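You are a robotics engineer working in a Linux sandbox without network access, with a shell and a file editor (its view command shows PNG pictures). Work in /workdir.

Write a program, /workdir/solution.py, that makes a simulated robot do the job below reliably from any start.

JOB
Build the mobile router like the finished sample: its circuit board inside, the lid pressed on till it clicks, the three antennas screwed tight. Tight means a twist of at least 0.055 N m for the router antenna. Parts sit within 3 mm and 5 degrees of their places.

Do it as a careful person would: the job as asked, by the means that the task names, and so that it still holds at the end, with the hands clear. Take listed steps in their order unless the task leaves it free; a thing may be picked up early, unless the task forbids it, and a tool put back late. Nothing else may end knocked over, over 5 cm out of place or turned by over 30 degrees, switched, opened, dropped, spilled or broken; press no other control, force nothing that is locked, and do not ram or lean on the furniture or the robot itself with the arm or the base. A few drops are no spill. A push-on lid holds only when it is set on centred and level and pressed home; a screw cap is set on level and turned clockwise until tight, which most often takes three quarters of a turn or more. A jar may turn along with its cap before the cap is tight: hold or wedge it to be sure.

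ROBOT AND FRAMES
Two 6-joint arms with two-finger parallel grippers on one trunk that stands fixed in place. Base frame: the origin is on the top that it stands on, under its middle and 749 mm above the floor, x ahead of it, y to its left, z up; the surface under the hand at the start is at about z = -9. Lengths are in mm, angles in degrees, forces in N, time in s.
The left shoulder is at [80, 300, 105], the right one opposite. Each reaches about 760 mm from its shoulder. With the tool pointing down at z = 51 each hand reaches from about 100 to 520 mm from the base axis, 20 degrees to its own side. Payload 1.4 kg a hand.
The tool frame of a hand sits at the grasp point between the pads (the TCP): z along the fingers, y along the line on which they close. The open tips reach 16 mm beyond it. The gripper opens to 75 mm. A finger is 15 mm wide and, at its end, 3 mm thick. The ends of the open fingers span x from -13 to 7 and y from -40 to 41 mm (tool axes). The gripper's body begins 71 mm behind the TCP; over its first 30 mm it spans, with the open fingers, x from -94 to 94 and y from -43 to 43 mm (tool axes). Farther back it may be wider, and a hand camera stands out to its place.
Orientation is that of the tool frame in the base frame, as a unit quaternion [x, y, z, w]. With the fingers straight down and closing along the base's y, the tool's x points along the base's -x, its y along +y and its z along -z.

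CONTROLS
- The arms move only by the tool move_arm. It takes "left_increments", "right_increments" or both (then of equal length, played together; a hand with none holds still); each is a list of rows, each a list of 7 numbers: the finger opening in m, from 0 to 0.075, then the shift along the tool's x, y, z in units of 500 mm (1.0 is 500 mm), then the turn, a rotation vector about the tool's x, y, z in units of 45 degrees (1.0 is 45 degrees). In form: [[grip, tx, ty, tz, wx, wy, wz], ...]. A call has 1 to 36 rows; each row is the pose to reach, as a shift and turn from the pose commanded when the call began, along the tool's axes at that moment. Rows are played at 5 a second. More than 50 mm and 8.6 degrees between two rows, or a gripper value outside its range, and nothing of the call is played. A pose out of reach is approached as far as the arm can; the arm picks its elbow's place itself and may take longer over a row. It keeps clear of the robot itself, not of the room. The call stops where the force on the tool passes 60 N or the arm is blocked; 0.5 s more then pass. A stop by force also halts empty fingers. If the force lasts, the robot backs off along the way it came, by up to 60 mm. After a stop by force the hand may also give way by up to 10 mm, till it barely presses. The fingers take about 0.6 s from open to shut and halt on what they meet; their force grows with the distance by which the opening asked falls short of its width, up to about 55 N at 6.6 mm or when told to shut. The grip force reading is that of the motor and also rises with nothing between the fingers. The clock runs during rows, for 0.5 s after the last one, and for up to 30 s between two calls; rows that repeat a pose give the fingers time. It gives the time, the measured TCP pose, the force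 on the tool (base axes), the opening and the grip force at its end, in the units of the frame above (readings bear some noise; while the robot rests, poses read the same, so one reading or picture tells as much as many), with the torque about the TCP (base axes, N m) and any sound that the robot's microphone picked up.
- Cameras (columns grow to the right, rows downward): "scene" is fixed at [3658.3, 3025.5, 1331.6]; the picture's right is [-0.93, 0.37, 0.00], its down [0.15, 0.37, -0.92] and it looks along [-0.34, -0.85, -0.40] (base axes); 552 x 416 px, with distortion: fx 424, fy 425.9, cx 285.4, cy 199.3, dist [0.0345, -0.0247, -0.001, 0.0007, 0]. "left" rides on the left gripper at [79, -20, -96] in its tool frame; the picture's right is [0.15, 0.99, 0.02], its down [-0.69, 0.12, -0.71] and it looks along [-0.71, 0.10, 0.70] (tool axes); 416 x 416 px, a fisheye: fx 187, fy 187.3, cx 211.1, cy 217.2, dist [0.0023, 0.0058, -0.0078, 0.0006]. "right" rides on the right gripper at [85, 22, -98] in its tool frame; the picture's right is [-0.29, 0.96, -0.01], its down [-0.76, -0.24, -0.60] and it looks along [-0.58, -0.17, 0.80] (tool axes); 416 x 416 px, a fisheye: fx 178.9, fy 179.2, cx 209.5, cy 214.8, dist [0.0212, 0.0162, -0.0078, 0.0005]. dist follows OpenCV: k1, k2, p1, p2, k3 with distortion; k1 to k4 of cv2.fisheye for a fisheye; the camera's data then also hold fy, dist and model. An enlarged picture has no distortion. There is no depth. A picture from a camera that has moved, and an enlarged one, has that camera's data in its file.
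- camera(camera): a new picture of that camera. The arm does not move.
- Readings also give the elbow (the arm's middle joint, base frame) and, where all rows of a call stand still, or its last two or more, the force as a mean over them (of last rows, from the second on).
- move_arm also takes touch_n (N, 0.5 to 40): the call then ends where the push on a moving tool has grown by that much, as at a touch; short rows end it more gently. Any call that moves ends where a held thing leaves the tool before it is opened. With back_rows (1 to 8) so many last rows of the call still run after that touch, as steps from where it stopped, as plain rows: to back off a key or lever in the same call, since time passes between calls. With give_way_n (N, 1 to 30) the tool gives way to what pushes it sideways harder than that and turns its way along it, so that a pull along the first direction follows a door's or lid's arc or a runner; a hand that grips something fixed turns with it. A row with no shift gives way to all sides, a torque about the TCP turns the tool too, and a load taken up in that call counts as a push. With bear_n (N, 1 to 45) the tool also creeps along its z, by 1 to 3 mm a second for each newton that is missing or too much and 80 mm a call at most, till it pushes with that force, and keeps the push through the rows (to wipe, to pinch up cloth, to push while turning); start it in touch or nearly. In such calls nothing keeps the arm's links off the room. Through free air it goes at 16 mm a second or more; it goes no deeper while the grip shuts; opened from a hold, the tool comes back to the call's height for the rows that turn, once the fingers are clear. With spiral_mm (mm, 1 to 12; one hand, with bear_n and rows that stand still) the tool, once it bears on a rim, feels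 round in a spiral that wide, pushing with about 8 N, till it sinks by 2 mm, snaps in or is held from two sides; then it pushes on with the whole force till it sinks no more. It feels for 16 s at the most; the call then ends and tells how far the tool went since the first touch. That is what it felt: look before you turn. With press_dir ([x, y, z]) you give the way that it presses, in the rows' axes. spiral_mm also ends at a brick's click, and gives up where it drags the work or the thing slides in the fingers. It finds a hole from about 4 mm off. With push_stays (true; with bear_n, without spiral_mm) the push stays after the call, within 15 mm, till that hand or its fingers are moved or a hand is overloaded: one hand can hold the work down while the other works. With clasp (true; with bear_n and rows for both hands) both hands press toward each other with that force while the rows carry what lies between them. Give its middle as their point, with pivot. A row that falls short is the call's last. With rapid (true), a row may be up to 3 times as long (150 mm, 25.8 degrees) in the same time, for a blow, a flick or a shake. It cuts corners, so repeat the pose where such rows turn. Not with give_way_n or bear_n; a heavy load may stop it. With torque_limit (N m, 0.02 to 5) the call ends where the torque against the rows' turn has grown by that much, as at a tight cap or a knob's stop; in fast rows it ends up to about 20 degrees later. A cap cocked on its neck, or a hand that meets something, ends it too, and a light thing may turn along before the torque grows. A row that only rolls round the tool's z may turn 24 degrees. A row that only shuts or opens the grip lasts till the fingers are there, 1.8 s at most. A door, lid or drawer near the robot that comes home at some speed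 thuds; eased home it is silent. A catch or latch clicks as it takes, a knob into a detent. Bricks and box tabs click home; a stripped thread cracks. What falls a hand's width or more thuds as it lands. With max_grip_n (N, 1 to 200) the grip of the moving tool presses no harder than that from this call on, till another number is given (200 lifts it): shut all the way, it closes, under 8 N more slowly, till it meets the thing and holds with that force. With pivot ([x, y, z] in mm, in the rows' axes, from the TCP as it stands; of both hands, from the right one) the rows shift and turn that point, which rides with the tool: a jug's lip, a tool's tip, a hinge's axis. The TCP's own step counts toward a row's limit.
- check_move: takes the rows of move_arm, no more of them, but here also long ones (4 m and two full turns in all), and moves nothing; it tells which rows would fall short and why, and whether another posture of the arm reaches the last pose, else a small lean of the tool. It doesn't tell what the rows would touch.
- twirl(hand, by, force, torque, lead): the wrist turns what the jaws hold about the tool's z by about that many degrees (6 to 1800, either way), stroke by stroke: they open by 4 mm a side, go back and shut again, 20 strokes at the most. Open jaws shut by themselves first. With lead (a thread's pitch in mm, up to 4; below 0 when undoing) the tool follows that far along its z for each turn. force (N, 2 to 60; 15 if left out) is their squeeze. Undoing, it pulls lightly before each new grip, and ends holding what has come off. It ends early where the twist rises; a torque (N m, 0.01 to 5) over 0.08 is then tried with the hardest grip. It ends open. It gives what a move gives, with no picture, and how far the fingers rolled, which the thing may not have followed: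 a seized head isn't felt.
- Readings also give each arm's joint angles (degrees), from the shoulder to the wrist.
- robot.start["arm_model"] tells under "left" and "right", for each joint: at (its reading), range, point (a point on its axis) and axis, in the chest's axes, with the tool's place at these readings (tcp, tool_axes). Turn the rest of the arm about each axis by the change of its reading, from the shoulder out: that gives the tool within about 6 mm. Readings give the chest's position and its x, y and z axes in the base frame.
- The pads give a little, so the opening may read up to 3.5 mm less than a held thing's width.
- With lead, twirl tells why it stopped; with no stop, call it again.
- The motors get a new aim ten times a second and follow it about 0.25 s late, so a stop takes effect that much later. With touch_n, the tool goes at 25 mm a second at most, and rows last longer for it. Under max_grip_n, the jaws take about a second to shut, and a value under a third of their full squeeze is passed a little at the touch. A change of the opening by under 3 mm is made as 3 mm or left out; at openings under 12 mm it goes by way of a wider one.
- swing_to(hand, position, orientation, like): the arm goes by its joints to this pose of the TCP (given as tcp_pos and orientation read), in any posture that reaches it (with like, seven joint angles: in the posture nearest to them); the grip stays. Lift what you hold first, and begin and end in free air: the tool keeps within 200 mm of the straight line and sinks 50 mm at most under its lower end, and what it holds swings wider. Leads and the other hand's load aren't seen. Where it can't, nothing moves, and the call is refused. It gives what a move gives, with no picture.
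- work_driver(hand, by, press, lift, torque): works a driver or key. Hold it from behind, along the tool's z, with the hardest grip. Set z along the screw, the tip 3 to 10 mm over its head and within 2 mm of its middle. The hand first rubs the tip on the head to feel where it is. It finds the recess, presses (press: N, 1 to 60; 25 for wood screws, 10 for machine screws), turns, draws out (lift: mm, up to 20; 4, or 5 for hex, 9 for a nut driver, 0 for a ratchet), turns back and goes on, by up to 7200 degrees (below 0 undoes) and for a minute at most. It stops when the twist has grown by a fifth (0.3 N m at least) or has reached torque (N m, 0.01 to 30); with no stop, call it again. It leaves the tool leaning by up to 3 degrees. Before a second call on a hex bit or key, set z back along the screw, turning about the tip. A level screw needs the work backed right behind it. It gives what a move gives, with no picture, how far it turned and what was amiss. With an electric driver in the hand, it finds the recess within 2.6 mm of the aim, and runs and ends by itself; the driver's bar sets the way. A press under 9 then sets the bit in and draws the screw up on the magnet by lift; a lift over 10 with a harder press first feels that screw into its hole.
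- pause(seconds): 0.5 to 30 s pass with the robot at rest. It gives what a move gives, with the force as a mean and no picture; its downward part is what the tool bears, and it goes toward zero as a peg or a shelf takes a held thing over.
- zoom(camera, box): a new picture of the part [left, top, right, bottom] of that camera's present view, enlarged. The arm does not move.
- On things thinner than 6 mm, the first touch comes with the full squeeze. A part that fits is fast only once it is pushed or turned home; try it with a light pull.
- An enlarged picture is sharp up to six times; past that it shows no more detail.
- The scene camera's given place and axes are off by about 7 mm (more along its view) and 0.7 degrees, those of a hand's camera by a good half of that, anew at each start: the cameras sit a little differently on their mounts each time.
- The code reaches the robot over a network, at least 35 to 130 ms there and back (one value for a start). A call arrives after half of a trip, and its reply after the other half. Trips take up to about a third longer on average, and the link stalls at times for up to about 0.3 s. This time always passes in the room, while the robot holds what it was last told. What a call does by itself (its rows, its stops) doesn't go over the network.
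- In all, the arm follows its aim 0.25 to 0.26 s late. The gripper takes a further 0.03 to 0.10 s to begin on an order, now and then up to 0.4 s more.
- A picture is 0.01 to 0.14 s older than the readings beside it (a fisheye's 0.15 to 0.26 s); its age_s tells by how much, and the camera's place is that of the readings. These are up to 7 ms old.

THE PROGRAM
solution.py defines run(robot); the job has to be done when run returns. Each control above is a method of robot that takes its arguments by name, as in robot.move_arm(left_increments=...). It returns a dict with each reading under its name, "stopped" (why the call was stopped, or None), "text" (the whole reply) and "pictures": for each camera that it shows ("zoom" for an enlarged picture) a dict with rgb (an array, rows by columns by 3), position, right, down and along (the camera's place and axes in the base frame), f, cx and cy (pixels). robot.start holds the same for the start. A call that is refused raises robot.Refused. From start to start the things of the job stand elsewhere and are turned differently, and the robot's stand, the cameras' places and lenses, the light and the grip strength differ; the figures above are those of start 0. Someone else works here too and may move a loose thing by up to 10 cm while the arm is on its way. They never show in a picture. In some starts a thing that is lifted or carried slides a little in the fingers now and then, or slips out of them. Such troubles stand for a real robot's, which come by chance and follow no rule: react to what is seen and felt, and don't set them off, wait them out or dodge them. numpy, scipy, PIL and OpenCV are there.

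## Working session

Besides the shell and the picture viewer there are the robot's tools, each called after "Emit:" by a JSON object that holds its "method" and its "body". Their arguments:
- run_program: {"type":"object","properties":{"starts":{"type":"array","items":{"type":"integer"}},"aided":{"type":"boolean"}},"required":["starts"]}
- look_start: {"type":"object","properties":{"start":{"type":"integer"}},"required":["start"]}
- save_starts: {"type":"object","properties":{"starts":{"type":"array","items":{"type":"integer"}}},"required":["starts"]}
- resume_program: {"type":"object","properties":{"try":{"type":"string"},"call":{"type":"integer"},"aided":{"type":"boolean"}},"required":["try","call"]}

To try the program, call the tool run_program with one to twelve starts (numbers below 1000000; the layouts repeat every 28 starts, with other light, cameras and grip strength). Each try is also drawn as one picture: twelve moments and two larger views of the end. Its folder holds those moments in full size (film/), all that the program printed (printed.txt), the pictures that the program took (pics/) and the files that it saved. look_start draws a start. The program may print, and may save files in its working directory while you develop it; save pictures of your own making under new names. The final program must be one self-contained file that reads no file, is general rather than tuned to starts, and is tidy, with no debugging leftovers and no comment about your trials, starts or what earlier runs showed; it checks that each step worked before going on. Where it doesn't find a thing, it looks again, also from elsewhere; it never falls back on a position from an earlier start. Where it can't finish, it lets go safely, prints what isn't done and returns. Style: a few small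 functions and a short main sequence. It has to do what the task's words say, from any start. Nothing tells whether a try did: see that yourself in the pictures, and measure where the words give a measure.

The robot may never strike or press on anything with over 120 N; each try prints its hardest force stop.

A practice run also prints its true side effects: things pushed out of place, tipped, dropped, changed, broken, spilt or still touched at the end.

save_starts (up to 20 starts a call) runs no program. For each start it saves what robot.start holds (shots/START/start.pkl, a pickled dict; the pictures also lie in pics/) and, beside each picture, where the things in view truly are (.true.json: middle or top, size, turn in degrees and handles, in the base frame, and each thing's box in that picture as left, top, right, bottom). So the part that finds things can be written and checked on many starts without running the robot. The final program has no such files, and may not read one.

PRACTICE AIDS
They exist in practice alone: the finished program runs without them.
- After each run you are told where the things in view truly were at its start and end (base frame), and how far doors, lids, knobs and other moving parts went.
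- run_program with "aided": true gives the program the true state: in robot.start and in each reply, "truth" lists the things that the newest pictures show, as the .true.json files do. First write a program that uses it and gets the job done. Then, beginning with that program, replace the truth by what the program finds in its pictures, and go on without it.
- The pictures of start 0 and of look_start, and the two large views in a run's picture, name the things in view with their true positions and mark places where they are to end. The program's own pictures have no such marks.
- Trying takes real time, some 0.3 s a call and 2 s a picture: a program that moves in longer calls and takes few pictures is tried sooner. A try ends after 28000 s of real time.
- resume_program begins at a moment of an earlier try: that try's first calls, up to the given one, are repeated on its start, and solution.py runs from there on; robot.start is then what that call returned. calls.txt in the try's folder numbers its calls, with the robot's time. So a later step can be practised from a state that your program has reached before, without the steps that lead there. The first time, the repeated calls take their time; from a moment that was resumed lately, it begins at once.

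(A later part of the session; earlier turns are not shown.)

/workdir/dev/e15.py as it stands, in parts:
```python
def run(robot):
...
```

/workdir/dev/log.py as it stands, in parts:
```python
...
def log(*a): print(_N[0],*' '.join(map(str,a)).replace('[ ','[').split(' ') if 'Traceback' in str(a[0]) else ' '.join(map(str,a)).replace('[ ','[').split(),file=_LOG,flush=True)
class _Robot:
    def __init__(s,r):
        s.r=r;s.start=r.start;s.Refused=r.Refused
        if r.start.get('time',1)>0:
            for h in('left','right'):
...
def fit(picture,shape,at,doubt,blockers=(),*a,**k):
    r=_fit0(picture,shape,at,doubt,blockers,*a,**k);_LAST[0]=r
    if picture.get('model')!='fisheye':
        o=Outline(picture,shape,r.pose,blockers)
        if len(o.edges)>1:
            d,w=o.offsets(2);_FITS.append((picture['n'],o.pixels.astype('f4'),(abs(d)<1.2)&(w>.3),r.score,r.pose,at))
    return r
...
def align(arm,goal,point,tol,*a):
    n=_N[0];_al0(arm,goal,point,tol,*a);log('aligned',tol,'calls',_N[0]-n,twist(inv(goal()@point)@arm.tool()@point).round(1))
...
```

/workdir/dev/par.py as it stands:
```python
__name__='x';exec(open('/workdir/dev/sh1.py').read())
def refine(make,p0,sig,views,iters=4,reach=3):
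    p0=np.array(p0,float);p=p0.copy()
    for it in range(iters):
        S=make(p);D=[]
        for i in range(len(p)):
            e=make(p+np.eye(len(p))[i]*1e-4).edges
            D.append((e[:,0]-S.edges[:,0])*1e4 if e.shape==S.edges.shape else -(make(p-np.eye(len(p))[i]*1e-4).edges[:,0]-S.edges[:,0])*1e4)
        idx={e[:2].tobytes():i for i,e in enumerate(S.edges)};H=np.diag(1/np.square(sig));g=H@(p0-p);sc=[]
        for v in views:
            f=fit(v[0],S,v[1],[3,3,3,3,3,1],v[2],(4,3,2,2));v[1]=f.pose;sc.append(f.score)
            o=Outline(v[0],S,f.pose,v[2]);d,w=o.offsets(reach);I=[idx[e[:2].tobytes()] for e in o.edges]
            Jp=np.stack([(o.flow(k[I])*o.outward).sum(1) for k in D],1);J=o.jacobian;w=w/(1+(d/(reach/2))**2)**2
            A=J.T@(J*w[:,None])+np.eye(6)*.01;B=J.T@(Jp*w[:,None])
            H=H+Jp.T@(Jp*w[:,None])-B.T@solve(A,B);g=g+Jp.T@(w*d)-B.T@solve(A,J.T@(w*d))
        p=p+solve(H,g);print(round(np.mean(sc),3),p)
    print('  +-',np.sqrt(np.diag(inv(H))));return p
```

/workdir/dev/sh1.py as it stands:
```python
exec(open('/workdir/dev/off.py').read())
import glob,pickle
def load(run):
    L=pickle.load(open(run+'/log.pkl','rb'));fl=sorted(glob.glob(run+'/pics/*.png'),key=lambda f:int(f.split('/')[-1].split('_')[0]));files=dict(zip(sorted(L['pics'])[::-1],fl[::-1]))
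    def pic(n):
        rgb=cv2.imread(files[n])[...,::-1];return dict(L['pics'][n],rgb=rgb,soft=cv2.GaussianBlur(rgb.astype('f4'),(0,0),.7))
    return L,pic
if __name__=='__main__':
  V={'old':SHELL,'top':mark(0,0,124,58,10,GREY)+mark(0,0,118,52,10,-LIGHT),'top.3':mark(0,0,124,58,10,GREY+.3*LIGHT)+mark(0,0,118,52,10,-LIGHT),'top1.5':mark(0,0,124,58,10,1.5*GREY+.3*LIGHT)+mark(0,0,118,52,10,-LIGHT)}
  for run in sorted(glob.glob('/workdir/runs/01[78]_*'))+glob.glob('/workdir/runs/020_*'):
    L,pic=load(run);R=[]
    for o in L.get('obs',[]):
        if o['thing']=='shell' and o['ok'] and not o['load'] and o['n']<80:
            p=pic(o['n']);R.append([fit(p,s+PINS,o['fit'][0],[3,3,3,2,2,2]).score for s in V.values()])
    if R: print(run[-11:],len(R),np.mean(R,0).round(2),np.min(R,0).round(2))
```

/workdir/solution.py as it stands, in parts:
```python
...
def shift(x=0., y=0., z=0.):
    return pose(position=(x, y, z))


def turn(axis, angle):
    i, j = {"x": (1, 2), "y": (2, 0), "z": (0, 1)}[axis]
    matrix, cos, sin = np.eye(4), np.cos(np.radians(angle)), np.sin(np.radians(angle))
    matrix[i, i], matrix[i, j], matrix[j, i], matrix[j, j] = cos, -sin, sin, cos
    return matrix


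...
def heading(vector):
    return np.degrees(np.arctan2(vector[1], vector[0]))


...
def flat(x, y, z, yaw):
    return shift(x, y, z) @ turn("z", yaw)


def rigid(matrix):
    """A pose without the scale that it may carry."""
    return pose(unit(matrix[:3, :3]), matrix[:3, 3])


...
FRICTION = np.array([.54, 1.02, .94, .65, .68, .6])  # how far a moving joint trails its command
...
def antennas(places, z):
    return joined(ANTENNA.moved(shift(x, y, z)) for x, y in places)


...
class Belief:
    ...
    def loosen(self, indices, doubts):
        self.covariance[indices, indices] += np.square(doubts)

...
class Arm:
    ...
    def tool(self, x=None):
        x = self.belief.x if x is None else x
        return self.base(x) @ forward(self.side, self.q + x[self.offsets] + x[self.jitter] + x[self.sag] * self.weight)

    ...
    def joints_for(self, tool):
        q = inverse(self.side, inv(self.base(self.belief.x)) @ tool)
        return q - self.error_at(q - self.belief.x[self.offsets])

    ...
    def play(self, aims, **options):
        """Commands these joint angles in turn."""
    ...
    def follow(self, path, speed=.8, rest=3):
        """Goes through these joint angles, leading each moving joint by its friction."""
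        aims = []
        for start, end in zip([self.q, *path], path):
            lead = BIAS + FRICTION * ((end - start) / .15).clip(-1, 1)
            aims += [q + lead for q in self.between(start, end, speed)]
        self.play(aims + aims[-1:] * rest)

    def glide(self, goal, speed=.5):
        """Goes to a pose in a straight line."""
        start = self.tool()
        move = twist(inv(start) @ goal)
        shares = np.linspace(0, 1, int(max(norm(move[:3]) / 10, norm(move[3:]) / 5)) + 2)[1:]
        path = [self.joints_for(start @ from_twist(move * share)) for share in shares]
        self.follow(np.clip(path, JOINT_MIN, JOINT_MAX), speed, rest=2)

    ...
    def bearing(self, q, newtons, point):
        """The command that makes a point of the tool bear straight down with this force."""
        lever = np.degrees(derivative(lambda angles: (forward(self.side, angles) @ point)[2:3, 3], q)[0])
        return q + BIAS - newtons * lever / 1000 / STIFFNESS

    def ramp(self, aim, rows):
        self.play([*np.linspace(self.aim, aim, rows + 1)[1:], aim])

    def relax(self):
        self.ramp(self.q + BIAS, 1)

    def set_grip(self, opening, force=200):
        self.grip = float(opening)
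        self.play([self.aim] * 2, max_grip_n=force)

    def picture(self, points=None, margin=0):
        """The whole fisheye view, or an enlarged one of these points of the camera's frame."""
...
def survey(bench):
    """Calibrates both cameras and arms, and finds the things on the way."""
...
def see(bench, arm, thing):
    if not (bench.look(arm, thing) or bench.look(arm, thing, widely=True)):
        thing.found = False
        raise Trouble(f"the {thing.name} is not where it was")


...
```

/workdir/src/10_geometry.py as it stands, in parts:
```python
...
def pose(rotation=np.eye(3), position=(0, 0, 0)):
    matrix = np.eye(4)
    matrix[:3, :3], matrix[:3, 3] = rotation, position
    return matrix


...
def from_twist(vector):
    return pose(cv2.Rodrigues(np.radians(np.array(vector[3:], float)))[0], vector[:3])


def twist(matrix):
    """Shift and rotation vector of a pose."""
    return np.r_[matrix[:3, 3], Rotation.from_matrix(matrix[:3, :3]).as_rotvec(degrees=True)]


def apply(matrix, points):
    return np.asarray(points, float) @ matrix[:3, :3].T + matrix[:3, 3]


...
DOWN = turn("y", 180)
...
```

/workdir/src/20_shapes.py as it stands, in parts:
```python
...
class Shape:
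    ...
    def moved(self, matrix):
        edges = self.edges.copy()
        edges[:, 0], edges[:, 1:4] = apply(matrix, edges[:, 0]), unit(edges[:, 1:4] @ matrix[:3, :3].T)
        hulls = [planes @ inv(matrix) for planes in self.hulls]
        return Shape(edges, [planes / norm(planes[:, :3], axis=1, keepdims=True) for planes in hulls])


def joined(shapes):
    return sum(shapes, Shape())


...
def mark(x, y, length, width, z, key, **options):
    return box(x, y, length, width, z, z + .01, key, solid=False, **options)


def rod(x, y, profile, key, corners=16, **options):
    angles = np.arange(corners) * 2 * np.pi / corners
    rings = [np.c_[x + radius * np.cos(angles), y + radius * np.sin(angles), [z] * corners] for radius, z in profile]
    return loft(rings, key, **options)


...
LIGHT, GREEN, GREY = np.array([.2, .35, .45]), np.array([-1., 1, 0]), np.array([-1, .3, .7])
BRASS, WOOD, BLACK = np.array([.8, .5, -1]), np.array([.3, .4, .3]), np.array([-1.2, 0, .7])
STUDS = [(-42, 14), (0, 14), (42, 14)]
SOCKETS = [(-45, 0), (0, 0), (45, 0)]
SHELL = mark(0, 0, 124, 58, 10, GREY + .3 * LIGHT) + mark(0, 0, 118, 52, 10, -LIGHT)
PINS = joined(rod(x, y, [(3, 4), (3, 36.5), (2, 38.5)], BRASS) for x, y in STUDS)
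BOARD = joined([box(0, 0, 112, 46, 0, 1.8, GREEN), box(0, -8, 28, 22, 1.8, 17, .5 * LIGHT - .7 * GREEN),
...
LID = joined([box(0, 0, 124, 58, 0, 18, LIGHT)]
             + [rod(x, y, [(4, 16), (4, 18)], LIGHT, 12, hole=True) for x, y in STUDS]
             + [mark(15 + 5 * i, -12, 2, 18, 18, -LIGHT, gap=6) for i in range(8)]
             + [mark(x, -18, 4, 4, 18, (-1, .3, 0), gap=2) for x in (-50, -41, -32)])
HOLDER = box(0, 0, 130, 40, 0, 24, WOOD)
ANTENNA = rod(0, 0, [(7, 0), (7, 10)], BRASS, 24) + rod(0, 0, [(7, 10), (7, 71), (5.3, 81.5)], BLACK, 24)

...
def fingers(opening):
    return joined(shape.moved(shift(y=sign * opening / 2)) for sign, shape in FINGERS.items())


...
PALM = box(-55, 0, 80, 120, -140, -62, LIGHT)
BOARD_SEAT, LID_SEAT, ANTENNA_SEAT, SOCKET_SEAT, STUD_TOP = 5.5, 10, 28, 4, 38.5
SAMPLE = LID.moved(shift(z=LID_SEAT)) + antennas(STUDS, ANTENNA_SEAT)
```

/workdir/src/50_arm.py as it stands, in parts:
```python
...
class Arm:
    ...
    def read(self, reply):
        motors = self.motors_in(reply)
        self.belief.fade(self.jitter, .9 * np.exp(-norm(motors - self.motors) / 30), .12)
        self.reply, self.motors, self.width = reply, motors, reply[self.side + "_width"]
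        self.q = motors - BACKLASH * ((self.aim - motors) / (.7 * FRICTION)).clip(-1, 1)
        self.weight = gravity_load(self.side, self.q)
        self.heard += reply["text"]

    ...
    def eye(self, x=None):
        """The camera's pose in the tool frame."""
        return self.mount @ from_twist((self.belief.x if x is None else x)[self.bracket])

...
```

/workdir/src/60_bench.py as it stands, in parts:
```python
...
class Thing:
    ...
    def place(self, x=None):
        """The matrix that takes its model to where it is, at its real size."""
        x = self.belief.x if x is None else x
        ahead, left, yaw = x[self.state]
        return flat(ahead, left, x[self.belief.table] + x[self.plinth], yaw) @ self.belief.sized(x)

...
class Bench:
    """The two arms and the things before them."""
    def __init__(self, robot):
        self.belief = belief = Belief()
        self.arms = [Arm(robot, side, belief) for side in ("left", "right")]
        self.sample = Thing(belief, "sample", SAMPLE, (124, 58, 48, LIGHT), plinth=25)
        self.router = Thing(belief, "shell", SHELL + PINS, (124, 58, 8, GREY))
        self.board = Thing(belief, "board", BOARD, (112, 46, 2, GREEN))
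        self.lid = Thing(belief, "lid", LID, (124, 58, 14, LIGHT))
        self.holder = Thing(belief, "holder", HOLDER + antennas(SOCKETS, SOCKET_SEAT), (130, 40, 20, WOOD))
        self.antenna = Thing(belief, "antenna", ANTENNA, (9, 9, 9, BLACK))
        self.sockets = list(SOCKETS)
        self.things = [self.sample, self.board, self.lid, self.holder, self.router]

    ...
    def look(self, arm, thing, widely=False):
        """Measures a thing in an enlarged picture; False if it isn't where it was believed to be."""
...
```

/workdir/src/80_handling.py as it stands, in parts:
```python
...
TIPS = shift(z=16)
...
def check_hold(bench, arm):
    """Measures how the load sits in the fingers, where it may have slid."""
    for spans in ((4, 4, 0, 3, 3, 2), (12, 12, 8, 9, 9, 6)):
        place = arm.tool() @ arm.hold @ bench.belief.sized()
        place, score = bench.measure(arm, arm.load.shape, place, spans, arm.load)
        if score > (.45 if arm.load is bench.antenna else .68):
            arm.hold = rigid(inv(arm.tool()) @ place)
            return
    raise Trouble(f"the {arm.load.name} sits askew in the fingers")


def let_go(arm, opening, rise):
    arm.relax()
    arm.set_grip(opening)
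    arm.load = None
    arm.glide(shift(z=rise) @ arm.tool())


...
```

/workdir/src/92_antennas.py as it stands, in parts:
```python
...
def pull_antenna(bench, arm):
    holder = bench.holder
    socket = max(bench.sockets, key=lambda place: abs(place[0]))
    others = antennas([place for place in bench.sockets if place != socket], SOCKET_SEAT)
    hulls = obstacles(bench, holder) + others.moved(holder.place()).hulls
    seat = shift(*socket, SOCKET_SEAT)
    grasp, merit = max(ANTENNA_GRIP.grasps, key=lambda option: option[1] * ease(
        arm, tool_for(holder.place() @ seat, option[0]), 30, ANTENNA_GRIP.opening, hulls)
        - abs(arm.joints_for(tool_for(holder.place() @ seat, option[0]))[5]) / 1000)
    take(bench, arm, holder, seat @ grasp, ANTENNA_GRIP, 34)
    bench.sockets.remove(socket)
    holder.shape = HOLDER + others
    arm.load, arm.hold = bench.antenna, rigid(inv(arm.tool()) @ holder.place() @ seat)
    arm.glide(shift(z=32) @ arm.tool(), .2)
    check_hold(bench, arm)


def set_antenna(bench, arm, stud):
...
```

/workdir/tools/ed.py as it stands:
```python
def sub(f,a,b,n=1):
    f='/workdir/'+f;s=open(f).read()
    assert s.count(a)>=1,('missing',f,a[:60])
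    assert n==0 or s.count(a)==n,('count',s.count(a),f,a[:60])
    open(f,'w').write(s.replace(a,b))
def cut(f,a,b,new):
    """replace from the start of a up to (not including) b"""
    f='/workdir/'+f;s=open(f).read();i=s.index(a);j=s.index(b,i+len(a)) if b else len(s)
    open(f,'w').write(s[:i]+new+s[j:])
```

```bash
cd /workdir && cat > dev/t.py <<'E'
exec(open('dev/par.py').read())
mk=lambda r,kb=BLACK:rod(0,0,[(r,0),(r,11)],BRASS,24)+rod(0,0,[(r,11),(r,70.6),(5.5,81),(4.7,82)],kb,24)
for run,ns,rs in(('023_start16',(50,54,73,78),(75,77,80,82)),('025_start16',(56,61),(84,108,144,171,207))):
    L,pic=load('runs/'+run)
    for n in ns:
        F=[f for f in L['fits'] if f[0]==n]
        if not F: continue
        o=L['obs'][-1];eye=o['mount']@from_twist(o['bracket'])@pose(np.eye(3)*.977);bl=(fingers(12.7)+PALM).moved(inv(eye)).hulls
        for r,kb in ((6.85,BLACK),(6.95,BLACK),(6.85,-LIGHT),(6.85,BLACK*.5-.5*LIGHT)):
            f=fit(pic(n),mk(r,kb),F[-1][4],[5,5,8,5,5,1],bl)
            R=np.mean([(inv(o['fit'][0])@f.pose)[:3,3]-(42,14,0) for o in L['obs'] if o['n'] in rs],0)
            print(run[:3],n,r,round(f.score,2),R,'hold',twist(eye@f.pose@pose(np.eye(3)/.977)@DOWN)[:3],'top',apply(eye@f.pose,(0,0,65)),np.sqrt(np.diag(f.covariance))[:3])
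E
python3 dev/t.py
```

```text
023 50 6.85 0.59 [-0.41  1.92 37.61] hold [ 1.52  0.13 67.35] top [1.75 0.03 3.84] [0.13 0.35 0.98]
023 50 6.95 0.58 [-0.12  1.54 36.52] hold [ 1.03  0.28 68.41] top [0.73 0.35 4.91] [0.14 0.39 1.06]
023 50 6.85 0.63 [-0.34  1.73 37.37] hold [ 1.3   0.13 67.59] top [2.09 0.02 4.09] [0.13 0.34 1.02]
023 50 6.85 0.63 [-0.34  1.73 37.36] hold [ 1.3   0.13 67.59] top [2.09 0.02 4.09] [0.13 0.35 1.02]
023 54 6.85 0.73 [-0.61  2.14 38.53] hold [ 1.81  0.01 66.45] top [ 2.66 -0.2   2.95] [0.15 0.35 0.97]
023 54 6.95 0.7 [-0.35  1.79 37.6 ] hold [ 1.36  0.15 67.36] top [1.78 0.02 3.86] [0.17 0.37 1.05]
023 54 6.85 0.61 [-0.58  2.07 38.32] hold [ 1.73  0.02 66.66] top [ 2.47 -0.16  3.16] [0.17 0.46 1.27]
023 54 6.85 0.64 [-0.57  2.06 38.27] hold [ 1.71  0.02 66.71] top [ 2.42 -0.15  3.2 ] [0.15 0.38 1.06]
023 73 6.85 0.67 [-0.66  2.11 38.55] hold [ 1.8  -0.05 66.43] top [ 2.75 -0.27  2.94] [0.16 0.33 0.96]
023 73 6.95 0.66 [-0.34  1.69 37.35] hold [ 1.26  0.13 67.6 ] top [1.63 0.02 4.1 ] [0.18 0.36 1.04]
023 73 6.85 0.61 [-0.56  1.95 38.  ] hold [ 1.6  -0.01 66.97] top [ 2.25 -0.16  3.47] [0.18 0.44 1.26]
023 73 6.85 0.62 [-0.58  1.97 38.07] hold [ 1.63 -0.01 66.9 ] top [ 2.32 -0.17  3.4 ] [0.17 0.39 1.12]
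023 78 6.85 0.69 [-0.61  1.99 38.25] hold [ 1.66 -0.04 66.72] top [ 2.48 -0.2   3.22] [0.17 0.34 0.96]
023 78 6.95 0.7 [-0.37  1.65 37.42] hold [ 1.23  0.09 67.53] top [1.68 0.   4.03] [0.2  0.38 1.07]
023 78 6.85 0.66 [-0.54  1.87 37.88] hold [ 1.51 -0.01 67.09] top [ 2.13 -0.12  3.58] [0.2  0.42 1.19]
023 78 6.85 0.68 [-0.55  1.89 37.92] hold [ 1.53 -0.01 67.04] top [ 2.17 -0.13  3.54] [0.18 0.38 1.07]
025 56 6.85 0.62 [-0.51 -0.32 32.27] hold [ 1.6  -1.05 70.26] top [ 1.56 -0.01  6.76] [0.13 0.33 0.91]
025 56 6.95 0.59 [ 0.02 -0.55 30.97] hold [ 1.05 -0.89 71.53] top [0.36 0.33 8.04] [0.13 0.38 1.01]
025 56 6.85 0.65 [-0.3  -0.47 31.91] hold [ 1.34 -1.03 70.61] top [ 1.79 -0.02  7.11] [0.12 0.3  0.85]
025 56 6.85 0.65 [-0.3  -0.47 31.9 ] hold [ 1.34 -1.03 70.61] top [ 1.78 -0.02  7.12] [0.12 0.3  0.85]
025 61 6.85 0.67 [-0.67  0.2  32.8 ] hold [ 2.05 -0.76 69.73] top [ 2.85 -0.34  6.24] [0.17 0.32 0.96]
025 61 6.95 0.66 [-0.15 -0.04 31.51] hold [ 1.5  -0.62 71.  ] top [ 1.69 -0.02  7.49] [0.18 0.37 1.07]
025 61 6.85 0.52 [-0.49  0.07 32.14] hold [ 1.83 -0.75 70.38] top [ 2.27 -0.2   6.88] [0.17 0.47 1.34]
025 61 6.85 0.53 [-0.49  0.07 32.14] hold [ 1.83 -0.75 70.38] top [ 2.27 -0.2   6.88] [0.16 0.44 1.25]
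```

```bash
cd /workdir && python3 - <<'E'
exec(open('tools/ed.py').read())
f='src/20_shapes.py'
sub(f,'mark(0, 0, 124, 58, 10, GREY + .3 * LIGHT) + mark(0, 0, 118, 52, 10, -LIGHT)','mark(0, 0, 124, 58, 12, GREY + .3 * LIGHT) + mark(0, 0, 118.2, 52, 12, -LIGHT)')
sub(f,'[(3, 4), (3, 36.5), (2, 38.5)]','[(3, 6), (3, 37.2), (2, 39)]')
sub(f,'rod(0, 0, [(7, 0), (7, 10)], BRASS, 24) + rod(0, 0, [(7, 10), (7, 71), (5.3, 81.5)], BLACK, 24)','''joined([rod(0, 0, [(6.97, 0), (6.97, 11)], BRASS, 24),
                  rod(0, 0, [(6.97, 11), (6.97, 70.6), (5.5, 81), (4.7, 82)], BLACK, 24)])''')
sub(f,'= 5.5, 10, 28, 4, 38.5','= 6, 12, 30, 4, 39')
sub('src/60_bench.py','(124, 58, 8, GREY)','(124, 58, 10, GREY)')
sub('src/92_antennas.py','''    arm.glide(shift(z=32) @ arm.tool(), .2)''','''    arm.glide(shift(z=32) @ arm.tool(), .2)''')
sub('src/80_handling.py','((4, 4, 0, 3, 3, 2), (12','((4, 4, 3, 3, 3, 2), (12')
E
cat > dev/e13.py <<'E'
def state(A,tag,goal): log(tag,'err',twist(inv(goal)@A.tool()).round(1),'F',A.reply[A.side+'_force'],'T',A.reply[A.side+'_ft_torque'],'lag',(A.aim-A.q).round(1),'w',A.width,A.reply[A.side+'_finger_force'])
def rel():
    s=_TRUTH['router bottom shell'][0];l=_TRUTH['router lid'][0];S=flat(*s['centre'][:2],s['foot_top_z'][0],s['yaw'])
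    t=min(_TRUTH['router antenna'],key=lambda t:norm(np.array(t['centre'][:2])-s['centre'][:2]))
    log('  TRUE ant',apply(inv(S),t['centre']).round(1),t['yaw'],t['tilt'],t['foot_top_z'],'shell',s['centre'],s['yaw'],s['tilt'])
def run(robot):
    b=Bench(robot);R=b.router;b.things.remove(b.board);b.things.remove(b.lid)
    R.shape=PINS+LID.moved(shift(z=12));R.face=(124,58,24,LIGHT);survey(b);A=b.arms[0]
    pull_antenna(b,A);stud=min(STUDS,key=lambda s:norm(apply(R.place(),(*s,0))[:2]-(60,300)))
    a=a0=set_antenna(b,A,stud);b.look(A,R);rel()
    for stroke in range(4):
        T=A.tool();A.ramp(A.bearing(A.q,8,A.hold),3);state(A,'bear',T);b.look(A,R);rel();check_hold(b,A)
        for k in range(5):
            h=(inv(R.place())@A.tool()@A.hold)[2,3];P=lambda a:rigid(R.place()@shift(*stud,h))@turn('z',a)@inv(A.hold)
            path=[A.joints_for(P(a-d)) for d in np.arange(0,36,5)];a-=35
            aims=[A.bearing(e,8,A.hold)+FRICTION*((e-s)/.15).clip(-1,1) for s,e in zip(path,path[1:])]
            A.play(aims+aims[-1:]);state(A,f'turn {a} h {h:.1f}',P(a));b.belief.loosen(R.state,[2,2,6]);b.look(A,R);rel()
        A.relax();A.set_grip(34);b.look(A,R);rel();A.follow([A.joints_for(P(d)) for d in np.arange(a,a0+1,5)]);a=a0
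        align(A,lambda:P(a),TIPS,1,lambda:see(b,A,R));A.relax();A.set_grip(0,20)
    let_go(A,32,40);b.look(A,R);rel()
E
cat src/*.py dev/e13.py dev/log.py > solution.py
```

```text
(no output)
```

Emit:
{"method": "resume_program", "body": {"try": "020_start16", "call": 282, "aided": true}}

```text
start 16: the program ran to its end; ended at 521 s after 165 calls; force stops 0; side effects: none; picture: runs/026_start16/film.png
truly, at the start (base frame, mm): router bottom shell middle [194.0, -105.0, 15.0], turned 107.0 degrees; router circuit board middle [382.0, -285.0, 4.0], turned -85.0 degrees; router lid middle [373.0, -23.0, 5.0], turned -114.0 degrees; router antenna middle [142.0, 175.0, 40.0], turned 134.0 degrees; router antenna middle [167.0, 138.0, 40.0], turned 34.0 degrees; router antenna middle [191.0, 102.0, 40.0], turned 61.0 degrees; antenna holder middle [167.0, 138.0, 8.0], turned -56.0 degrees
truly, at the end (base frame, mm): router bottom shell middle [286.0, 181.0, 15.0], turned 106.0 degrees; router circuit board middle [285.0, 181.0, 10.0], turned 106.0 degrees; router lid middle [286.0, 181.0, 17.0], turned 106.0 degrees; router antenna middle [143.0, 174.0, 40.0], turned 134.0 degrees; router antenna middle [167.0, 138.0, 40.0], turned 34.0 degrees; router antenna middle [262.0, 216.0, 67.0], turned -169.0 degrees; antenna holder middle [167.0, 138.0, 8.0], turned -56.0 degrees
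```

```bash
cd /workdir && grep -v "look.*True\|aligned" runs/026_start16/log.txt | cut -c1-200
```

```text
39 >> pull_antenna ['left']
54 measure 0.80 [-0.5 -0.2 -0.7 -0.2 -0.2 -2. ]
54 >> set_antenna ['left']
58 measure 0.75 [0.5 0.1 1.3 -0. 0.3 -2.2]
65 measure 0.72 [0. 0. 0.3 -0.1 0.3 -0.1]
66 dip 10 [-0. 0.3 -10. ] [-4.0, 1.0, 0.1]
67 TRUE ant [41. 13. 73.] 169.0 1 [29.0, 109.0] shell [293.0, 181.0, 16.0] 108.0 1
68 bear err [-0.5 -0. -0.2 0. -0.3 0.1] F [0.5, -1.5, 5.0] T [-0.12, -0.18, 0.04] lag [0.1 1. 1.2 -0.8 -1.6 -0. ] w 13.0 17.3
69 TRUE ant [41. 13. 73.] 169.0 1 [29.0, 109.0] shell [293.0, 181.0, 16.0] 108.0 1
70 measure 0.75 [-0.9 1.9 0. 1.7 0.7 -0.2]
71 turn -275 h 33.8 err [0.1 -0.6 1.3 0.2 0.4 -0.6] F [-2.2, 0.8, 4.6] T [-0.05, 0.1, 0.04] lag [-0.7 1.8 -0. -1.3 -1.8 1. ] w 13.0 16.7
72 TRUE ant [41.3 13.9 72. ] 134.0 0 [28.0, 108.0] shell [293.0, 181.0, 15.0] 108.0 0
73 turn -310 h 32.6 err [0.1 -1.1 -0.2 0.6 0.1 -0.5] F [0.9, -0.9, 7.1] T [0.07, 0.19, 0.07] lag [-0.7 0.9 1.2 -1.9 -0.7 0.8] w 12.7 16.3
74 TRUE ant [41.3 13.9 72. ] 98.0 0 [28.0, 108.0] shell [293.0, 181.0, 15.0] 108.0 0
75 turn -345 h 32.5 err [0.4 -0.6 -0.4 0.4 0. -0.4] F [3.1, -0.4, 8.1] T [-0.03, 0.16, 0.05] lag [-0.7 -0.1 2.2 -1.7 0.8 0.7] w 12.7 15.9
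76 TRUE ant [41. 13. 72.] 64.0 0 [28.0, 108.0] shell [292.0, 181.0, 15.0] 108.0 0
77 turn -380 h 32.7 err [-0.3 -1.4 -0.2 -0. -0.7 -0.4] F [3.0, -2.7, 8.4] T [0.17, 0.19, 0.12] lag [-0.7 0.5 1.9 -0. 1.7 0.6] w 12.7 17.1
78 TRUE ant [41.3 13.9 72. ] 29.0 1 [28.0, 108.0] shell [292.0, 181.0, 15.0] 108.0 1
79 turn -415 h 32.3 err [-1. -2.4 -0.3 -0.3 -0.3 -0.2] F [2.5, -1.5, 7.6] T [0.18, 0.09, 0.04] lag [0. 0.8 1.8 1.8 2.7 0.6] w 12.7 16.6
80 TRUE ant [41.4 15.6 72. ] -5.0 1 [28.0, 108.0] shell [292.0, 181.0, 16.0] 107.0 1
83 surprise [-1.29 2.92 -0.02 -0.05 0.36 -0.58]
83 TRUE ant [40.8 13.7 72. ] -6.0 0 [28.0, 108.0] shell [291.0, 181.0, 15.0] 107.0 0
91 bear err [0.1 0.6 0.2 -0.1 -0. -0. ] F [-0.2, 0.6, 2.7] T [-0.15, -0.05, -0.03] lag [0. 1. 1.1 -0.4 -1.7 0.1] w 12.7 19.6
92 TRUE ant [41.1 14.6 72. ] -6.0 0 [28.0, 108.0] shell [292.0, 181.0, 15.0] 107.0 0
93 measure 0.78 [-0.7 -0.5 -0.8 -0.3 0.3 -2.1]
94 turn -275 h 32.2 err [-0.7 -0.5 0.6 -0.2 0.1 -0.3] F [-3.0, 1.7, 5.2] T [-0.15, -0.05, 0.04] lag [-0.5 1.6 0.4 -1.4 -1.5 0.9] w 12.7 19.8
95 TRUE ant [41.1 14.6 72. ] -39.0 0 [28.0, 108.0] shell [292.0, 181.0, 15.0] 107.0 0
96 turn -310 h 31.8 err [0.2 -0.5 -0.5 0.2 -0.1 -0.6] F [0.1, -0.3, 6.2] T [-0.02, 0.19, 0.03] lag [-0.7 1.4 0.9 -1.8 -0.6 1. ] w 12.7 19.0
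97 TRUE ant [40.8 13.7 72. ] -74.0 0 [28.0, 108.0] shell [291.0, 181.0, 15.0] 107.0 0
98 turn -345 h 32.0 err [0.4 -0.6 -0. 0.1 -0.3 -0.5] F [3.9, -1.6, 7.6] T [0.02, 0.12, 0.08] lag [-0.7 0.3 1.8 -1.3 0.7 0.8] w 12.7 20.2
99 TRUE ant [41.1 14.6 72. ] -109.0 1 [28.0, 108.0] shell [291.0, 181.0, 15.0] 107.0 1
100 turn -380 h 31.8 err [-0.2 -1.2 0. -0. -0.4 -0.3] F [2.3, -2.6, 8.0] T [0.18, 0.12, 0.08] lag [-0.6 0.3 1.9 -0.2 1.8 0.7] w 12.7 19.3
101 TRUE ant [41.1 14.6 72. ] -144.0 1 [27.0, 108.0] shell [291.0, 181.0, 15.0] 107.0 1
102 turn -415 h 31.5 err [-0.7 -1.3 -0.3 0.1 -0.4 -0.4] F [2.9, -2.2, 7.9] T [0.15, 0.1, 0.08] lag [-0.4 0.1 2.3 1.4 2.5 0.7] w 12.7 19.5
103 TRUE ant [41.1 14.6 72. ] -179.0 1 [27.0, 108.0] shell [290.0, 181.0, 15.0] 107.0 1
106 TRUE ant [40.8 13.7 71. ] -180.0 0 [27.0, 108.0] shell [290.0, 181.0, 15.0] 107.0 0
114 bear err [-0.8 0.7 -0.3 -0.1 -0.1 -0.2] F [0.5, 0.0, 5.3] T [-0.09, -0.05, 0.03] lag [-0.2 1.1 1.3 -0.4 -1.6 0.1] w 12.7 20.1
115 TRUE ant [40.8 13.7 71. ] -180.0 0 [27.0, 108.0] shell [290.0, 181.0, 15.0] 107.0 0
116 measure 0.75 [-0.2 0. 0.5 -0.1 0.2 -0.2]
117 turn -275 h 32.5 err [-0.3 -0.1 0.8 -0.1 0.4 -0.7] F [-3.0, 0.9, 5.0] T [-0.05, -0.03, 0.02] lag [-0.6 1.6 0.3 -1.5 -1.8 1. ] w 12.7 20.3
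118 TRUE ant [40.8 13.7 71. ] 146.0 0 [27.0, 107.0] shell [290.0, 181.0, 15.0] 107.0 0
119 turn -310 h 31.9 err [0.3 -0.5 0.2 0. 0.2 -0.5] F [-0.1, 0.9, 6.9] T [-0.07, 0.16, 0.03] lag [-0.5 1.2 0.8 -1.9 -0.5 1.1] w 12.7 20.4
120 TRUE ant [40.8 13.7 71. ] 110.0 0 [27.0, 107.0] shell [289.0, 181.0, 15.0] 107.0 0
121 turn -345 h 31.8 err [0.8 -0.2 -0.3 0.2 0.1 -0.5] F [3.3, -0.3, 7.6] T [-0.02, 0.16, 0.07] lag [-0.7 -0. 2.1 -1.8 0.7 0.8] w 12.7 20.1
122 TRUE ant [40.8 13.7 71. ] 75.0 0 [27.0, 107.0] shell [289.0, 181.0, 15.0] 107.0 0
123 turn -380 h 32.1 err [0.2 -0.9 -0.3 -0.1 -0.5 -0.4] F [2.8, -1.7, 7.5] T [0.06, 0.1, 0.07] lag [-0.7 0.4 1.9 -0.3 1.8 0.6] w 12.7 19.7
124 TRUE ant [41.1 14.6 71. ] 40.0 1 [27.0, 107.0] shell [289.0, 181.0, 15.0] 107.0 1
125 turn -415 h 31.9 err [-0.8 -1.3 0.5 0.3 -0.2 -0.4] F [2.7, -2.0, 6.8] T [0.02, -0.03, 0.03] lag [-0.3 -0.2 2.3 1.4 2.6 0.9] w 12.7 19.4
126 TRUE ant [41.2 14.8 71. ] 5.0 1 [27.0, 107.0] shell [287.0, 180.0, 15.0] 105.0 1
129 TRUE ant [41. 13.9 71. ] 5.0 0 [27.0, 107.0] shell [287.0, 180.0, 15.0] 105.0 0
139 bear err [0.4 0. 0.3 0. 0. 0.1] F [-1.1, -0.5, 4.1] T [-0.06, -0.02, 0.01] lag [0.1 1. 1.1 -0.3 -1.9 0. ] w 12.7 16.3
140 TRUE ant [40. 14.1 71. ] 5.0 0 [27.0, 107.0] shell [287.0, 181.0, 15.0] 105.0 0
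141 measure 0.69 [-1.9 -0.4 -0.8 -0.4 1.1 -0.1]
142 turn -275 h 32.7 err [0.5 0.2 0.8 -0.2 0.4 -0.7] F [-3.1, 0.8, 4.7] T [0.02, 0.12, 0.02] lag [-0.6 1.8 0.2 -1.4 -1.8 1.2] w 12.7 16.4
143 TRUE ant [40.3 15.1 71. ] -29.0 0 [27.0, 107.0] shell [287.0, 181.0, 15.0] 105.0 0
144 turn -310 h 32.0 err [0.9 -0.1 -0. 0.1 0.3 -0.3] F [-2.0, 0.5, 6.3] T [0.02, 0.13, 0.06] lag [-0.7 1.3 0.7 -2.1 -0.8 0.7] w 12.7 15.9
145 TRUE ant [40.3 15.1 71. ] -65.0 0 [27.0, 107.0] shell [287.0, 181.0, 15.0] 105.0 0
146 turn -345 h 32.0 err [1.3 -0.9 -0.4 -0.2 -0.2 -0.3] F [3.6, -1.1, 8.4] T [0.05, 0.2, 0.06] lag [-0.5 0.5 1.7 -1.7 0.6 0.9] w 12.7 16.4
147 TRUE ant [40.3 13.4 71. ] -100.0 1 [27.0, 107.0] shell [286.0, 181.0, 15.0] 106.0 0
148 turn -380 h 32.2 err [0.6 -0.5 0.2 -0.1 -0.2 -0.3] F [2.6, -2.0, 8.7] T [0.01, 0.13, 0.06] lag [-0.7 0.2 1.9 -0.6 1.7 0.5] w 12.7 16.7
149 TRUE ant [40.3 13.4 71. ] -134.0 0 [27.0, 107.0] shell [286.0, 181.0, 15.0] 106.0 0
150 turn -415 h 32.0 err [0.3 -0.8 0.3 -0.4 -0.1 -0. ] F [2.9, -1.0, 6.9] T [0.0, -0.01, 0.06] lag [-0.6 0.4 1.9 1.4 2.7 0.3] w 12.7 16.4
151 TRUE ant [40.5 14.4 71. ] -170.0 1 [27.0, 107.0] shell [286.0, 181.0, 15.0] 106.0 1
154 TRUE ant [40.3 13.4 71. ] -169.0 0 [27.0, 107.0] shell [286.0, 181.0, 15.0] 106.0 0
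165 TRUE ant [40.3 13.4 71. ] -169.0 0 [27.0, 107.0] shell [286.0, 181.0, 15.0] 106.0 0
165 cpu 7.5660627289999995
```

```bash
cd /workdir && sed -i 's/for stroke in range(4)/for stroke in range(10)/' dev/e13.py && cat src/*.py dev/e13.py dev/log.py > solution.py
```

```text
(no output)
```

Emit:
{"method": "resume_program", "body": {"try": "020_start16", "call": 282, "aided": true}}

```text
start 16: the program ran to its end; ended at 616 s after 241 calls; force stops 0; side effects: mr antenna0 is still touched; picture: runs/027_start16/film.png
truly, at the start (base frame, mm): router bottom shell middle [194.0, -105.0, 15.0], turned 107.0 degrees; router circuit board middle [382.0, -285.0, 4.0], turned -85.0 degrees; router lid middle [373.0, -23.0, 5.0], turned -114.0 degrees; router antenna middle [142.0, 175.0, 40.0], turned 134.0 degrees; router antenna middle [167.0, 138.0, 40.0], turned 34.0 degrees; router antenna middle [191.0, 102.0, 40.0], turned 61.0 degrees; antenna holder middle [167.0, 138.0, 8.0], turned -56.0 degrees
truly, at the end (base frame, mm): router bottom shell middle [210.0, 216.0, 15.0], turned -10.0 degrees; router lid middle [210.0, 216.0, 17.0], turned -10.0 degrees; router antenna middle [253.0, 222.0, 66.0], turned -159.0 degrees; router antenna middle [155.0, 132.0, 40.0], turned 34.0 degrees; router antenna middle [180.0, 96.0, 40.0], turned 62.0 degrees; antenna holder middle [155.0, 132.0, 8.0], turned -56.0 degrees
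CRASH Trouble('the shell is not where it was')
```

```bash
cd /workdir && grep -c "turn -" runs/027_start16/log.txt; grep -v "look.*True\|aligned" runs/027_start16/log.txt | cut -c1-200 | tail -50
```

```text
35
205 TRUE ant [41.5 14.1 70. ] 102.0 0 [26.0, 106.0] shell [286.0, 179.0, 15.0] 106.0 0
206 turn -435 h 30.9 err [0.2 -0.2 -0.1 -0. 0.1 -0.5] F [3.5, -0.8, 8.4] T [0.04, 0.1, 0.05] lag [-0.5 -0.1 2.1 -1.1 1.3 1. ] w 12.7 16.4
207 TRUE ant [41.5 14.1 70. ] 68.0 0 [26.0, 106.0] shell [286.0, 179.0, 15.0] 106.0 0
208 turn -470 h 31.0 err [-0.1 -0.5 0. -0.2 0.1 -0.3] F [3.4, -0.6, 7.2] T [-0.02, 0.05, 0.02] lag [-0.4 0.1 2. 0.2 2.3 0.9] w 12.7 16.8
209 TRUE ant [41.2 13.1 70. ] 33.0 1 [26.0, 106.0] shell [285.0, 179.0, 15.0] 106.0 1
210 turn -505 h 30.8 err [-0.5 -0.6 0.2 -0.2 0.2 -0.6] F [4.1, -1.4, 6.5] T [-0.01, -0.05, 0.05] lag [-0. 0.1 2.1 1.7 2.8 1.3] w 12.7 16.6
211 TRUE ant [41.5 14.1 70. ] -2.0 1 [26.0, 106.0] shell [285.0, 179.0, 15.0] 106.0 1
214 surprise [-0.96 3.14 -0.24 -0.16 0.16 -0.64]
214 TRUE ant [41.2 13.1 70. ] -2.0 0 [26.0, 106.0] shell [285.0, 179.0, 15.0] 106.0 0
222 bear err [-0.7 0.2 0.3 -0. -0.2 -0.1] F [-1.3, -0.2, 4.8] T [-0.03, -0.04, -0.01] lag [-0.1 1. 1.2 -0.1 -1.6 0.2] w 12.7 17.0
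223 TRUE ant [40.5 14.4 70. ] -2.0 0 [26.0, 106.0] shell [285.0, 180.0, 15.0] 106.0 0
224 measure 0.71 [-0.2 0.7 0.3 -0. 0.1 -2.1]
225 turn -365 h 31.1 err [0.8 0.4 0.7 -0.3 0.3 -0.9] F [-1.7, 1.7, 5.4] T [-0.02, 0.11, 0.09] lag [-0.6 1.9 0.1 -1.5 -1.2 1.5] w 12.7 16.9
226 TRUE ant [40.5 14.4 70. ] -35.0 0 [26.0, 106.0] shell [285.0, 180.0, 15.0] 106.0 0
227 turn -400 h 30.7 err [2.4 -0.2 0.4 -0.1 0.7 -1.2] F [-2.0, 1.3, 4.2] T [-0.07, 0.01, 0.12] lag [-0.7 1.5 0.5 -2. -0.1 1.6] w 12.7 16.7
228 look l shell False 0.13/27 [266 177 105] d [0. 0. 0.]
228 TRUE ant [41. 14. 70.] -59.0 0 [26.0, 106.0] shell [273.0, 174.0, 15.0] 90.0 0
229 turn -435 h 30.3 err [3.8 -3.1 -0. 0.8 0.7 -1.6] F [2.5, -0.4, 8.5] T [0.03, 0.0, 0.16] lag [-0.8 0. 1.9 -2. 0.7 1.8] w 12.7 16.3
230 look l shell False 0.05/8 [266 177 105] d [0. 0. 0.]
230 TRUE ant [41. 14.4 70. ] -93.0 0 [26.0, 106.0] shell [245.0, 174.0, 15.0] 56.0 0
231 turn -470 h 30.4 err [3.3 -5.9 0.4 1.3 0.5 -1.6] F [2.1, -0.2, 6.4] T [0.01, -0.11, 0.15] lag [-0.8 -0.1 2. -1.2 1.7 1.8] w 12.7 16.6
232 look l shell False 0.08/14 [266 177 105] d [0. 0. 0.]
232 TRUE ant [40.8 14.1 70. ] -124.0 0 [26.0, 106.0] shell [223.0, 188.0, 15.0] 25.0 0
233 turn -505 h 30.0 err [1.8 -9.2 -0.3 1.2 0.1 -1.8] F [2.8, -0.3, 7.6] T [-0.04, -0.21, 0.19] lag [-0.8 0.6 1.9 -0. 2.7 1.9] w 12.7 16.8
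234 look l shell False 0.03/6 [266 177 105] d [0. 0. 0.]
234 TRUE ant [41.1 14.4 70. ] -158.0 0 [26.0, 106.0] shell [210.0, 215.0, 15.0] -10.0 0
237 look l shell False 0.03/5 [266 177 105] d [0. 0. 0.]
237 TRUE ant [41.3 13.4 70. ] -159.0 0 [26.0, 106.0] shell [210.0, 216.0, 15.0] -10.0 0
240 look l shell False 0.05/14 [266 177 105] d [0. 0. 0.]
241 look l shell False 0.09/23 [266 177 105] d [0. 0. 0.]
241 Traceback (most recent call last):
  File "solution.py", line 1185, in run
    try: _run0(_Robot(robot))
         ~~~~~^^^^^^^^^^^^^^^
  File "solution.py", line 1107, in run
    align(A,lambda:P(a),TIPS,1,lambda:see(b,A,R));A.relax();A.set_grip(0,20)
    ~~~~~^^^^^^^^^^^^^^^^^^^^^^^^^^^^^^^^^^^^^^^^
  File "solution.py", line 1175, in align
            ~~~~^^^^^^^^^^^^^^^^^^^^^^^
  File "solution.py", line 794, in align
    watch()
    ~~~~~^^
  File "solution.py", line 1107, in <lambda>
    align(A,lambda:P(a),TIPS,1,lambda:see(b,A,R));A.relax();A.set_grip(0,20)
                                      ~~~^^^^^^^
  File "solution.py", line 842, in see
    raise Trouble(f"the {thing.name} is not where it was")
<run_path>.Trouble: the shell is not where it was

241 cpu 10.802352582
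```

```bash
cd /workdir && python3 - <<'E'
s=open('dev/e13.py').read()
s=s[:s.index('    for stroke in')]+'''    def seg(a,by,F,**k):
        h=(inv(R.place())@A.tool()@A.hold)[2,3];P=lambda a:rigid(R.place()@shift(*stud,h))@turn('z',a)@inv(A.hold)
        path=[A.joints_for(P(a-d)) for d in np.arange(0,by+1,5)];stop=False
        aims=[A.bearing(e,F,A.hold)+FRICTION*((e-s)/.15).clip(-1,1) for s,e in zip(path,path[1:])]
        try: A.play(aims+aims[-1:],**k)
        except Trouble: stop=True
        a=heading((inv(R.place())@A.tool()@A.hold)[:,0])
        state(A,f'turn {a:.0f} h {h:.1f}',P(a));b.belief.loosen(R.state,[6,6,6]);ok=b.look(A,R);rel();return heading((inv(R.place())@A.tool()@A.hold)[:,0]),stop,ok,P
    total=0
    for stroke in range(8):
        T=A.tool();A.ramp(A.bearing(A.q,10,A.hold),3);b.look(A,R);check_hold(b,A);A.hold=A.hold@turn('z',a-heading((inv(R.place())@A.tool()@A.hold)[:,0]))
        for k in range(3):
            a,stop,ok,P=seg(a,55,10,torque_limit=.07);total+=55
            if stop and total>900 or not ok: break
        if stop and total>900 or not ok: break
        A.relax();A.set_grip(34);b.look(A,R);A.follow([A.joints_for(P(d)) for d in np.arange(a0-(a0-a)%360,a0+1,5)]);a=a0
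        align(A,lambda:P(a),TIPS,1,lambda:see(b,A,R));A.relax();A.set_grip(0,30)
    A.relax();A.set_grip(20);A.set_grip(0,200)
    for F in (10,10,15,20,25,30,35):
        A.ramp(A.bearing(A.q,F,A.hold),3);a,stop,ok,P=seg(a,5,F)
    let_go(A,32,40);R.shape=R.shape+antennas([stud],30);b.look(A,R);rel()
    pull_antenna(b,A);stud=STUDS[1];set_antenna(b,A,stud)
    r=robot.twirl(hand='left',by=1500,force=15,torque=.075,lead=.8);log(r['text'],r['time']);A.read(r);A.picture();log(_TRUTH)
'''
open('dev/e16.py','w').write(s)
E
cat src/*.py dev/e16.py dev/log.py > solution.py
```

```text
(no output)
```

Emit:
{"method": "resume_program", "body": {"try": "020_start16", "call": 282, "aided": true}}

```text
start 16: the program ran to its end; ended at 621 s after 228 calls; force stops 0; side effects: mr antenna0 is still touched; picture: runs/028_start16/film.png
truly, at the start (base frame, mm): router bottom shell middle [194.0, -105.0, 15.0], turned 107.0 degrees; router circuit board middle [382.0, -285.0, 4.0], turned -85.0 degrees; router lid middle [373.0, -23.0, 5.0], turned -114.0 degrees; router antenna middle [142.0, 175.0, 40.0], turned 134.0 degrees; router antenna middle [167.0, 138.0, 40.0], turned 34.0 degrees; router antenna middle [191.0, 102.0, 40.0], turned 61.0 degrees; antenna holder middle [167.0, 138.0, 8.0], turned -56.0 degrees
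truly, at the end (base frame, mm): router bottom shell middle [220.0, 191.0, 15.0], turned 30.0 degrees; router circuit board middle [220.0, 192.0, 10.0], turned 31.0 degrees; router lid middle [220.0, 191.0, 17.0], turned 31.0 degrees; router antenna middle [267.0, 174.0, 94.0], turned -41.0 degrees; router antenna middle [160.0, 134.0, 40.0], turned 32.0 degrees; router antenna middle [249.0, 224.0, 66.0], turned 80.0 degrees; antenna holder middle [160.0, 134.0, 8.0], turned -58.0 degrees
CRASH Trouble('the shell is not where it was')
```

```bash
cd /workdir; grep -c "turn " runs/028_start16/log.txt; grep -c "move_arm" runs/028_start16/log.txt; grep -v "look.*True\|aligned" runs/028_start16/log.txt | cut -c1-700 | tail -60 | grep -v "^left_\|^right_\|^chest"
```

```text
29
0
160 turn 11 h 30.9 err [0.6 -1.4 0.2 0.2 0. 0. ] F [2.8, -0.6, 9.8] T [0.06, 0.18, 0.02] lag [-0.5 0.3 2.3 -1.7 1.4 0.9] w 12.7 29.1
161 TRUE ant [41.5 14.1 70. ] -48.0 1 [26.0, 106.0] shell [286.0, 181.0, 15.0] 106.0 0
162 turn -43 h 30.7 err [-0.1 -1.3 0.1 -0.1 -0.3 -0. ] F [2.8, -1.8, 9.6] T [0.18, 0.2, 0.08] lag [-0.7 0.6 2.5 1.4 3.2 0.5] w 12.7 28.7
163 TRUE ant [41. 13.9 70. ] -102.0 1 [26.0, 106.0] shell [284.0, 181.0, 15.0] 105.0 1
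176 measure 0.72 [0.5 -0.4 0.5 -0.5 0. 0. ]
177 turn 66 h 30.9 err [-0.6 -0.4 0.4 0.1 0.3 0. ] F [-2.4, 2.5, 8.1] T [-0.02, 0.01, 0.01] lag [-0.6 1.8 0.7 -2.1 -1.2 0.9] w 12.7 26.3
178 TRUE ant [40.7 12.9 70. ] -158.0 0 [26.0, 106.0] shell [284.0, 181.0, 15.0] 105.0 0
179 turn 12 h 30.5 err [0.5 -2.4 0. 0.5 -0.4 0. ] F [2.3, -2.2, 11.0] T [0.05, 0.07, 0.13] lag [-0.7 0.6 2.2 -1.7 0.9 1.2] w 12.7 25.8
180 TRUE ant [40.7 13.8 70. ] 149.0 0 [26.0, 106.0] shell [278.0, 178.0, 15.0] 99.0 0
181 turn -36 h 30.6 err [0.5 -9. 0.1 1.3 -0.6 0. ] F [2.1, 0.5, 9.5] T [-0.12, -0.14, 0.2] lag [-0.9 0.8 2.3 -0.2 2.4 1.8] w 12.5 29.6
182 look l shell False 0.08/14 [261 178 100] d [0. 0. 0.]
182 TRUE ant [40.8 13.4 70. ] 96.0 0 [26.0, 106.0] shell [232.0, 182.0, 15.0] 47.0 0
187 turn -38 h 30.5 err [0.5 -8.1 0.4 1.3 -0.5 0. ] F [2.0, 0.6, 9.1] T [-0.19, -0.14, 0.27] lag [-0.8 0.4 2.5 0.2 2.7 2.2] w 12.5 50.0
188 look l shell False 0.05/8 [261 178 100] d [0. 0. 0.]
188 TRUE ant [40.8 13.4 70. ] 93.0 0 [26.0, 106.0] shell [231.0, 183.0, 15.0] 44.0 0
190 turn -41 h 30.0 err [-0.1 -8.7 -0.4 1. -0.6 0. ] F [2.2, 0.2, 10.4] T [-0.09, -0.05, 0.25] lag [-0.6 0.8 2.4 0.3 2.7 2.1] w 12.5 50.3
191 look l shell False 0.07/12 [261 178 100] d [0. 0. 0.]
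191 TRUE ant [40.9 13.5 70. ] 90.0 0 [26.0, 106.0] shell [228.0, 184.0, 15.0] 41.0 0
193 turn -44 h 29.7 err [-0.5 -9.7 -0.3 1.2 -0.7 0. ] F [1.4, 0.8, 14.1] T [-0.1, -0.1, 0.31] lag [-0.4 1.5 3.4 1. 4.2 2.2] w 12.5 49.5
194 look l shell False 0.04/9 [261 178 100] d [0. 0. 0.]
194 TRUE ant [41.7 14.4 70. ] 88.0 0 [26.0, 106.0] shell [226.0, 185.0, 15.0] 38.0 0
196 turn -47 h 29.0 err [-1.8 -11.3 0.2 1.2 -0.9 0. ] F [0.1, -1.0, 19.4] T [-0.05, -0.08, 0.34] lag [0. 2.4 4.1 2. 5.7 2.5] w 12.5 50.0
197 look l shell False 0.04/8 [261 178 100] d [0. 0. 0.]
197 TRUE ant [40.8 13.6 70. ] 85.0 0 [26.0, 106.0] shell [224.0, 187.0, 15.0] 36.0 0
199 turn -49 h 26.3 err [-3.2 -13.7 0.7 1.9 -1.2 0.1] F [0.1, -3.0, 24.0] T [-0.03, -0.1, 0.37] lag [0.3 2.9 5.2 2.5 7. 2.7] w 12.5 50.3
200 look l shell False 0.09/15 [261 178 100] d [0. 0. 0.]
200 TRUE ant [41.4 13.1 70. ] 83.0 0 [26.0, 106.0] shell [222.0, 188.0, 15.0] 34.0 0
202 turn -51 h 24.6 err [-4. -14. -0.1 2.1 -1.6 0.1] F [-0.6, -3.3, 31.3] T [-0.06, -0.17, 0.44] lag [0.3 3.5 6.5 3.3 8.2 2.9] w 12.5 50.2
203 look l shell False 0.06/15 [261 178 100] d [0. 0. 0.]
203 TRUE ant [41.8 14. 70. ] 82.0 0 [26.0, 106.0] shell [221.0, 189.0, 15.0] 32.0 0
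205 turn -52 h 24.2 err [-4.9 -14.7 -0.2 2.1 -2. 0.1] F [0.3, -3.8, 35.6] T [-0.01, -0.28, 0.43] lag [0.2 4.2 7.6 4.4 9.4 2.9] w 12.5 50.0
206 look l shell False 0.06/14 [261 178 100] d [0. 0. 0.]
206 TRUE ant [41.9 13.4 70. ] 80.0 0 [26.0, 106.0] shell [220.0, 191.0, 15.0] 31.0 0
210 look l shell False 0.10/32 [261 178 100] d [0. 0. 0.]
210 TRUE ant [41.6 14.1 70. ] 80.0 0 [26.0, 106.0] shell [220.0, 191.0, 15.0] 30.0 0
210 >> pull_antenna ['left']
212 surprise [0.4 -6.95 -0.12 0.12 -0.18 1.88]
224 measure 0.55 [-0.2 0.5 -1.9 -0.5 0.1 -0. ]
224 >> set_antenna ['left']
227 look l shell False 0.14/31 [261 178 100] d [0. 0. 0.]
228 look l shell False 0.13/30 [261 178 100] d [0. 0. 0.]
228 TROUBLE the shell is not where it was
228 Traceback (most recent call last):
  File "solution.py", line 1198, in run
    try: _run0(_Robot(robot))
         ~~~~~^^^^^^^^^^^^^^^
  File "solution.py", line 1120, in run
    pull_antenna(b,A);stud=STUDS[1];set_antenna(b,A,stud)
                                    ~~~~~~~~~~~^^^^^^^^^^
  File "solution.py", line 1178, in g
    try: return f(*a,**k)
                ~^^^^^^^^
  File "solution.py", line 1082, in set_antenna
    see(bench, arm, router)
    ~~~^^^^^^^^^^^^^^^^^^^^
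  File "solution.py", line 842, in see
    raise Trouble(f"the {thing.name} is not where it was")
<run_path>.Trouble: the shell is not where it was

228 cpu 9.869753896999999
```

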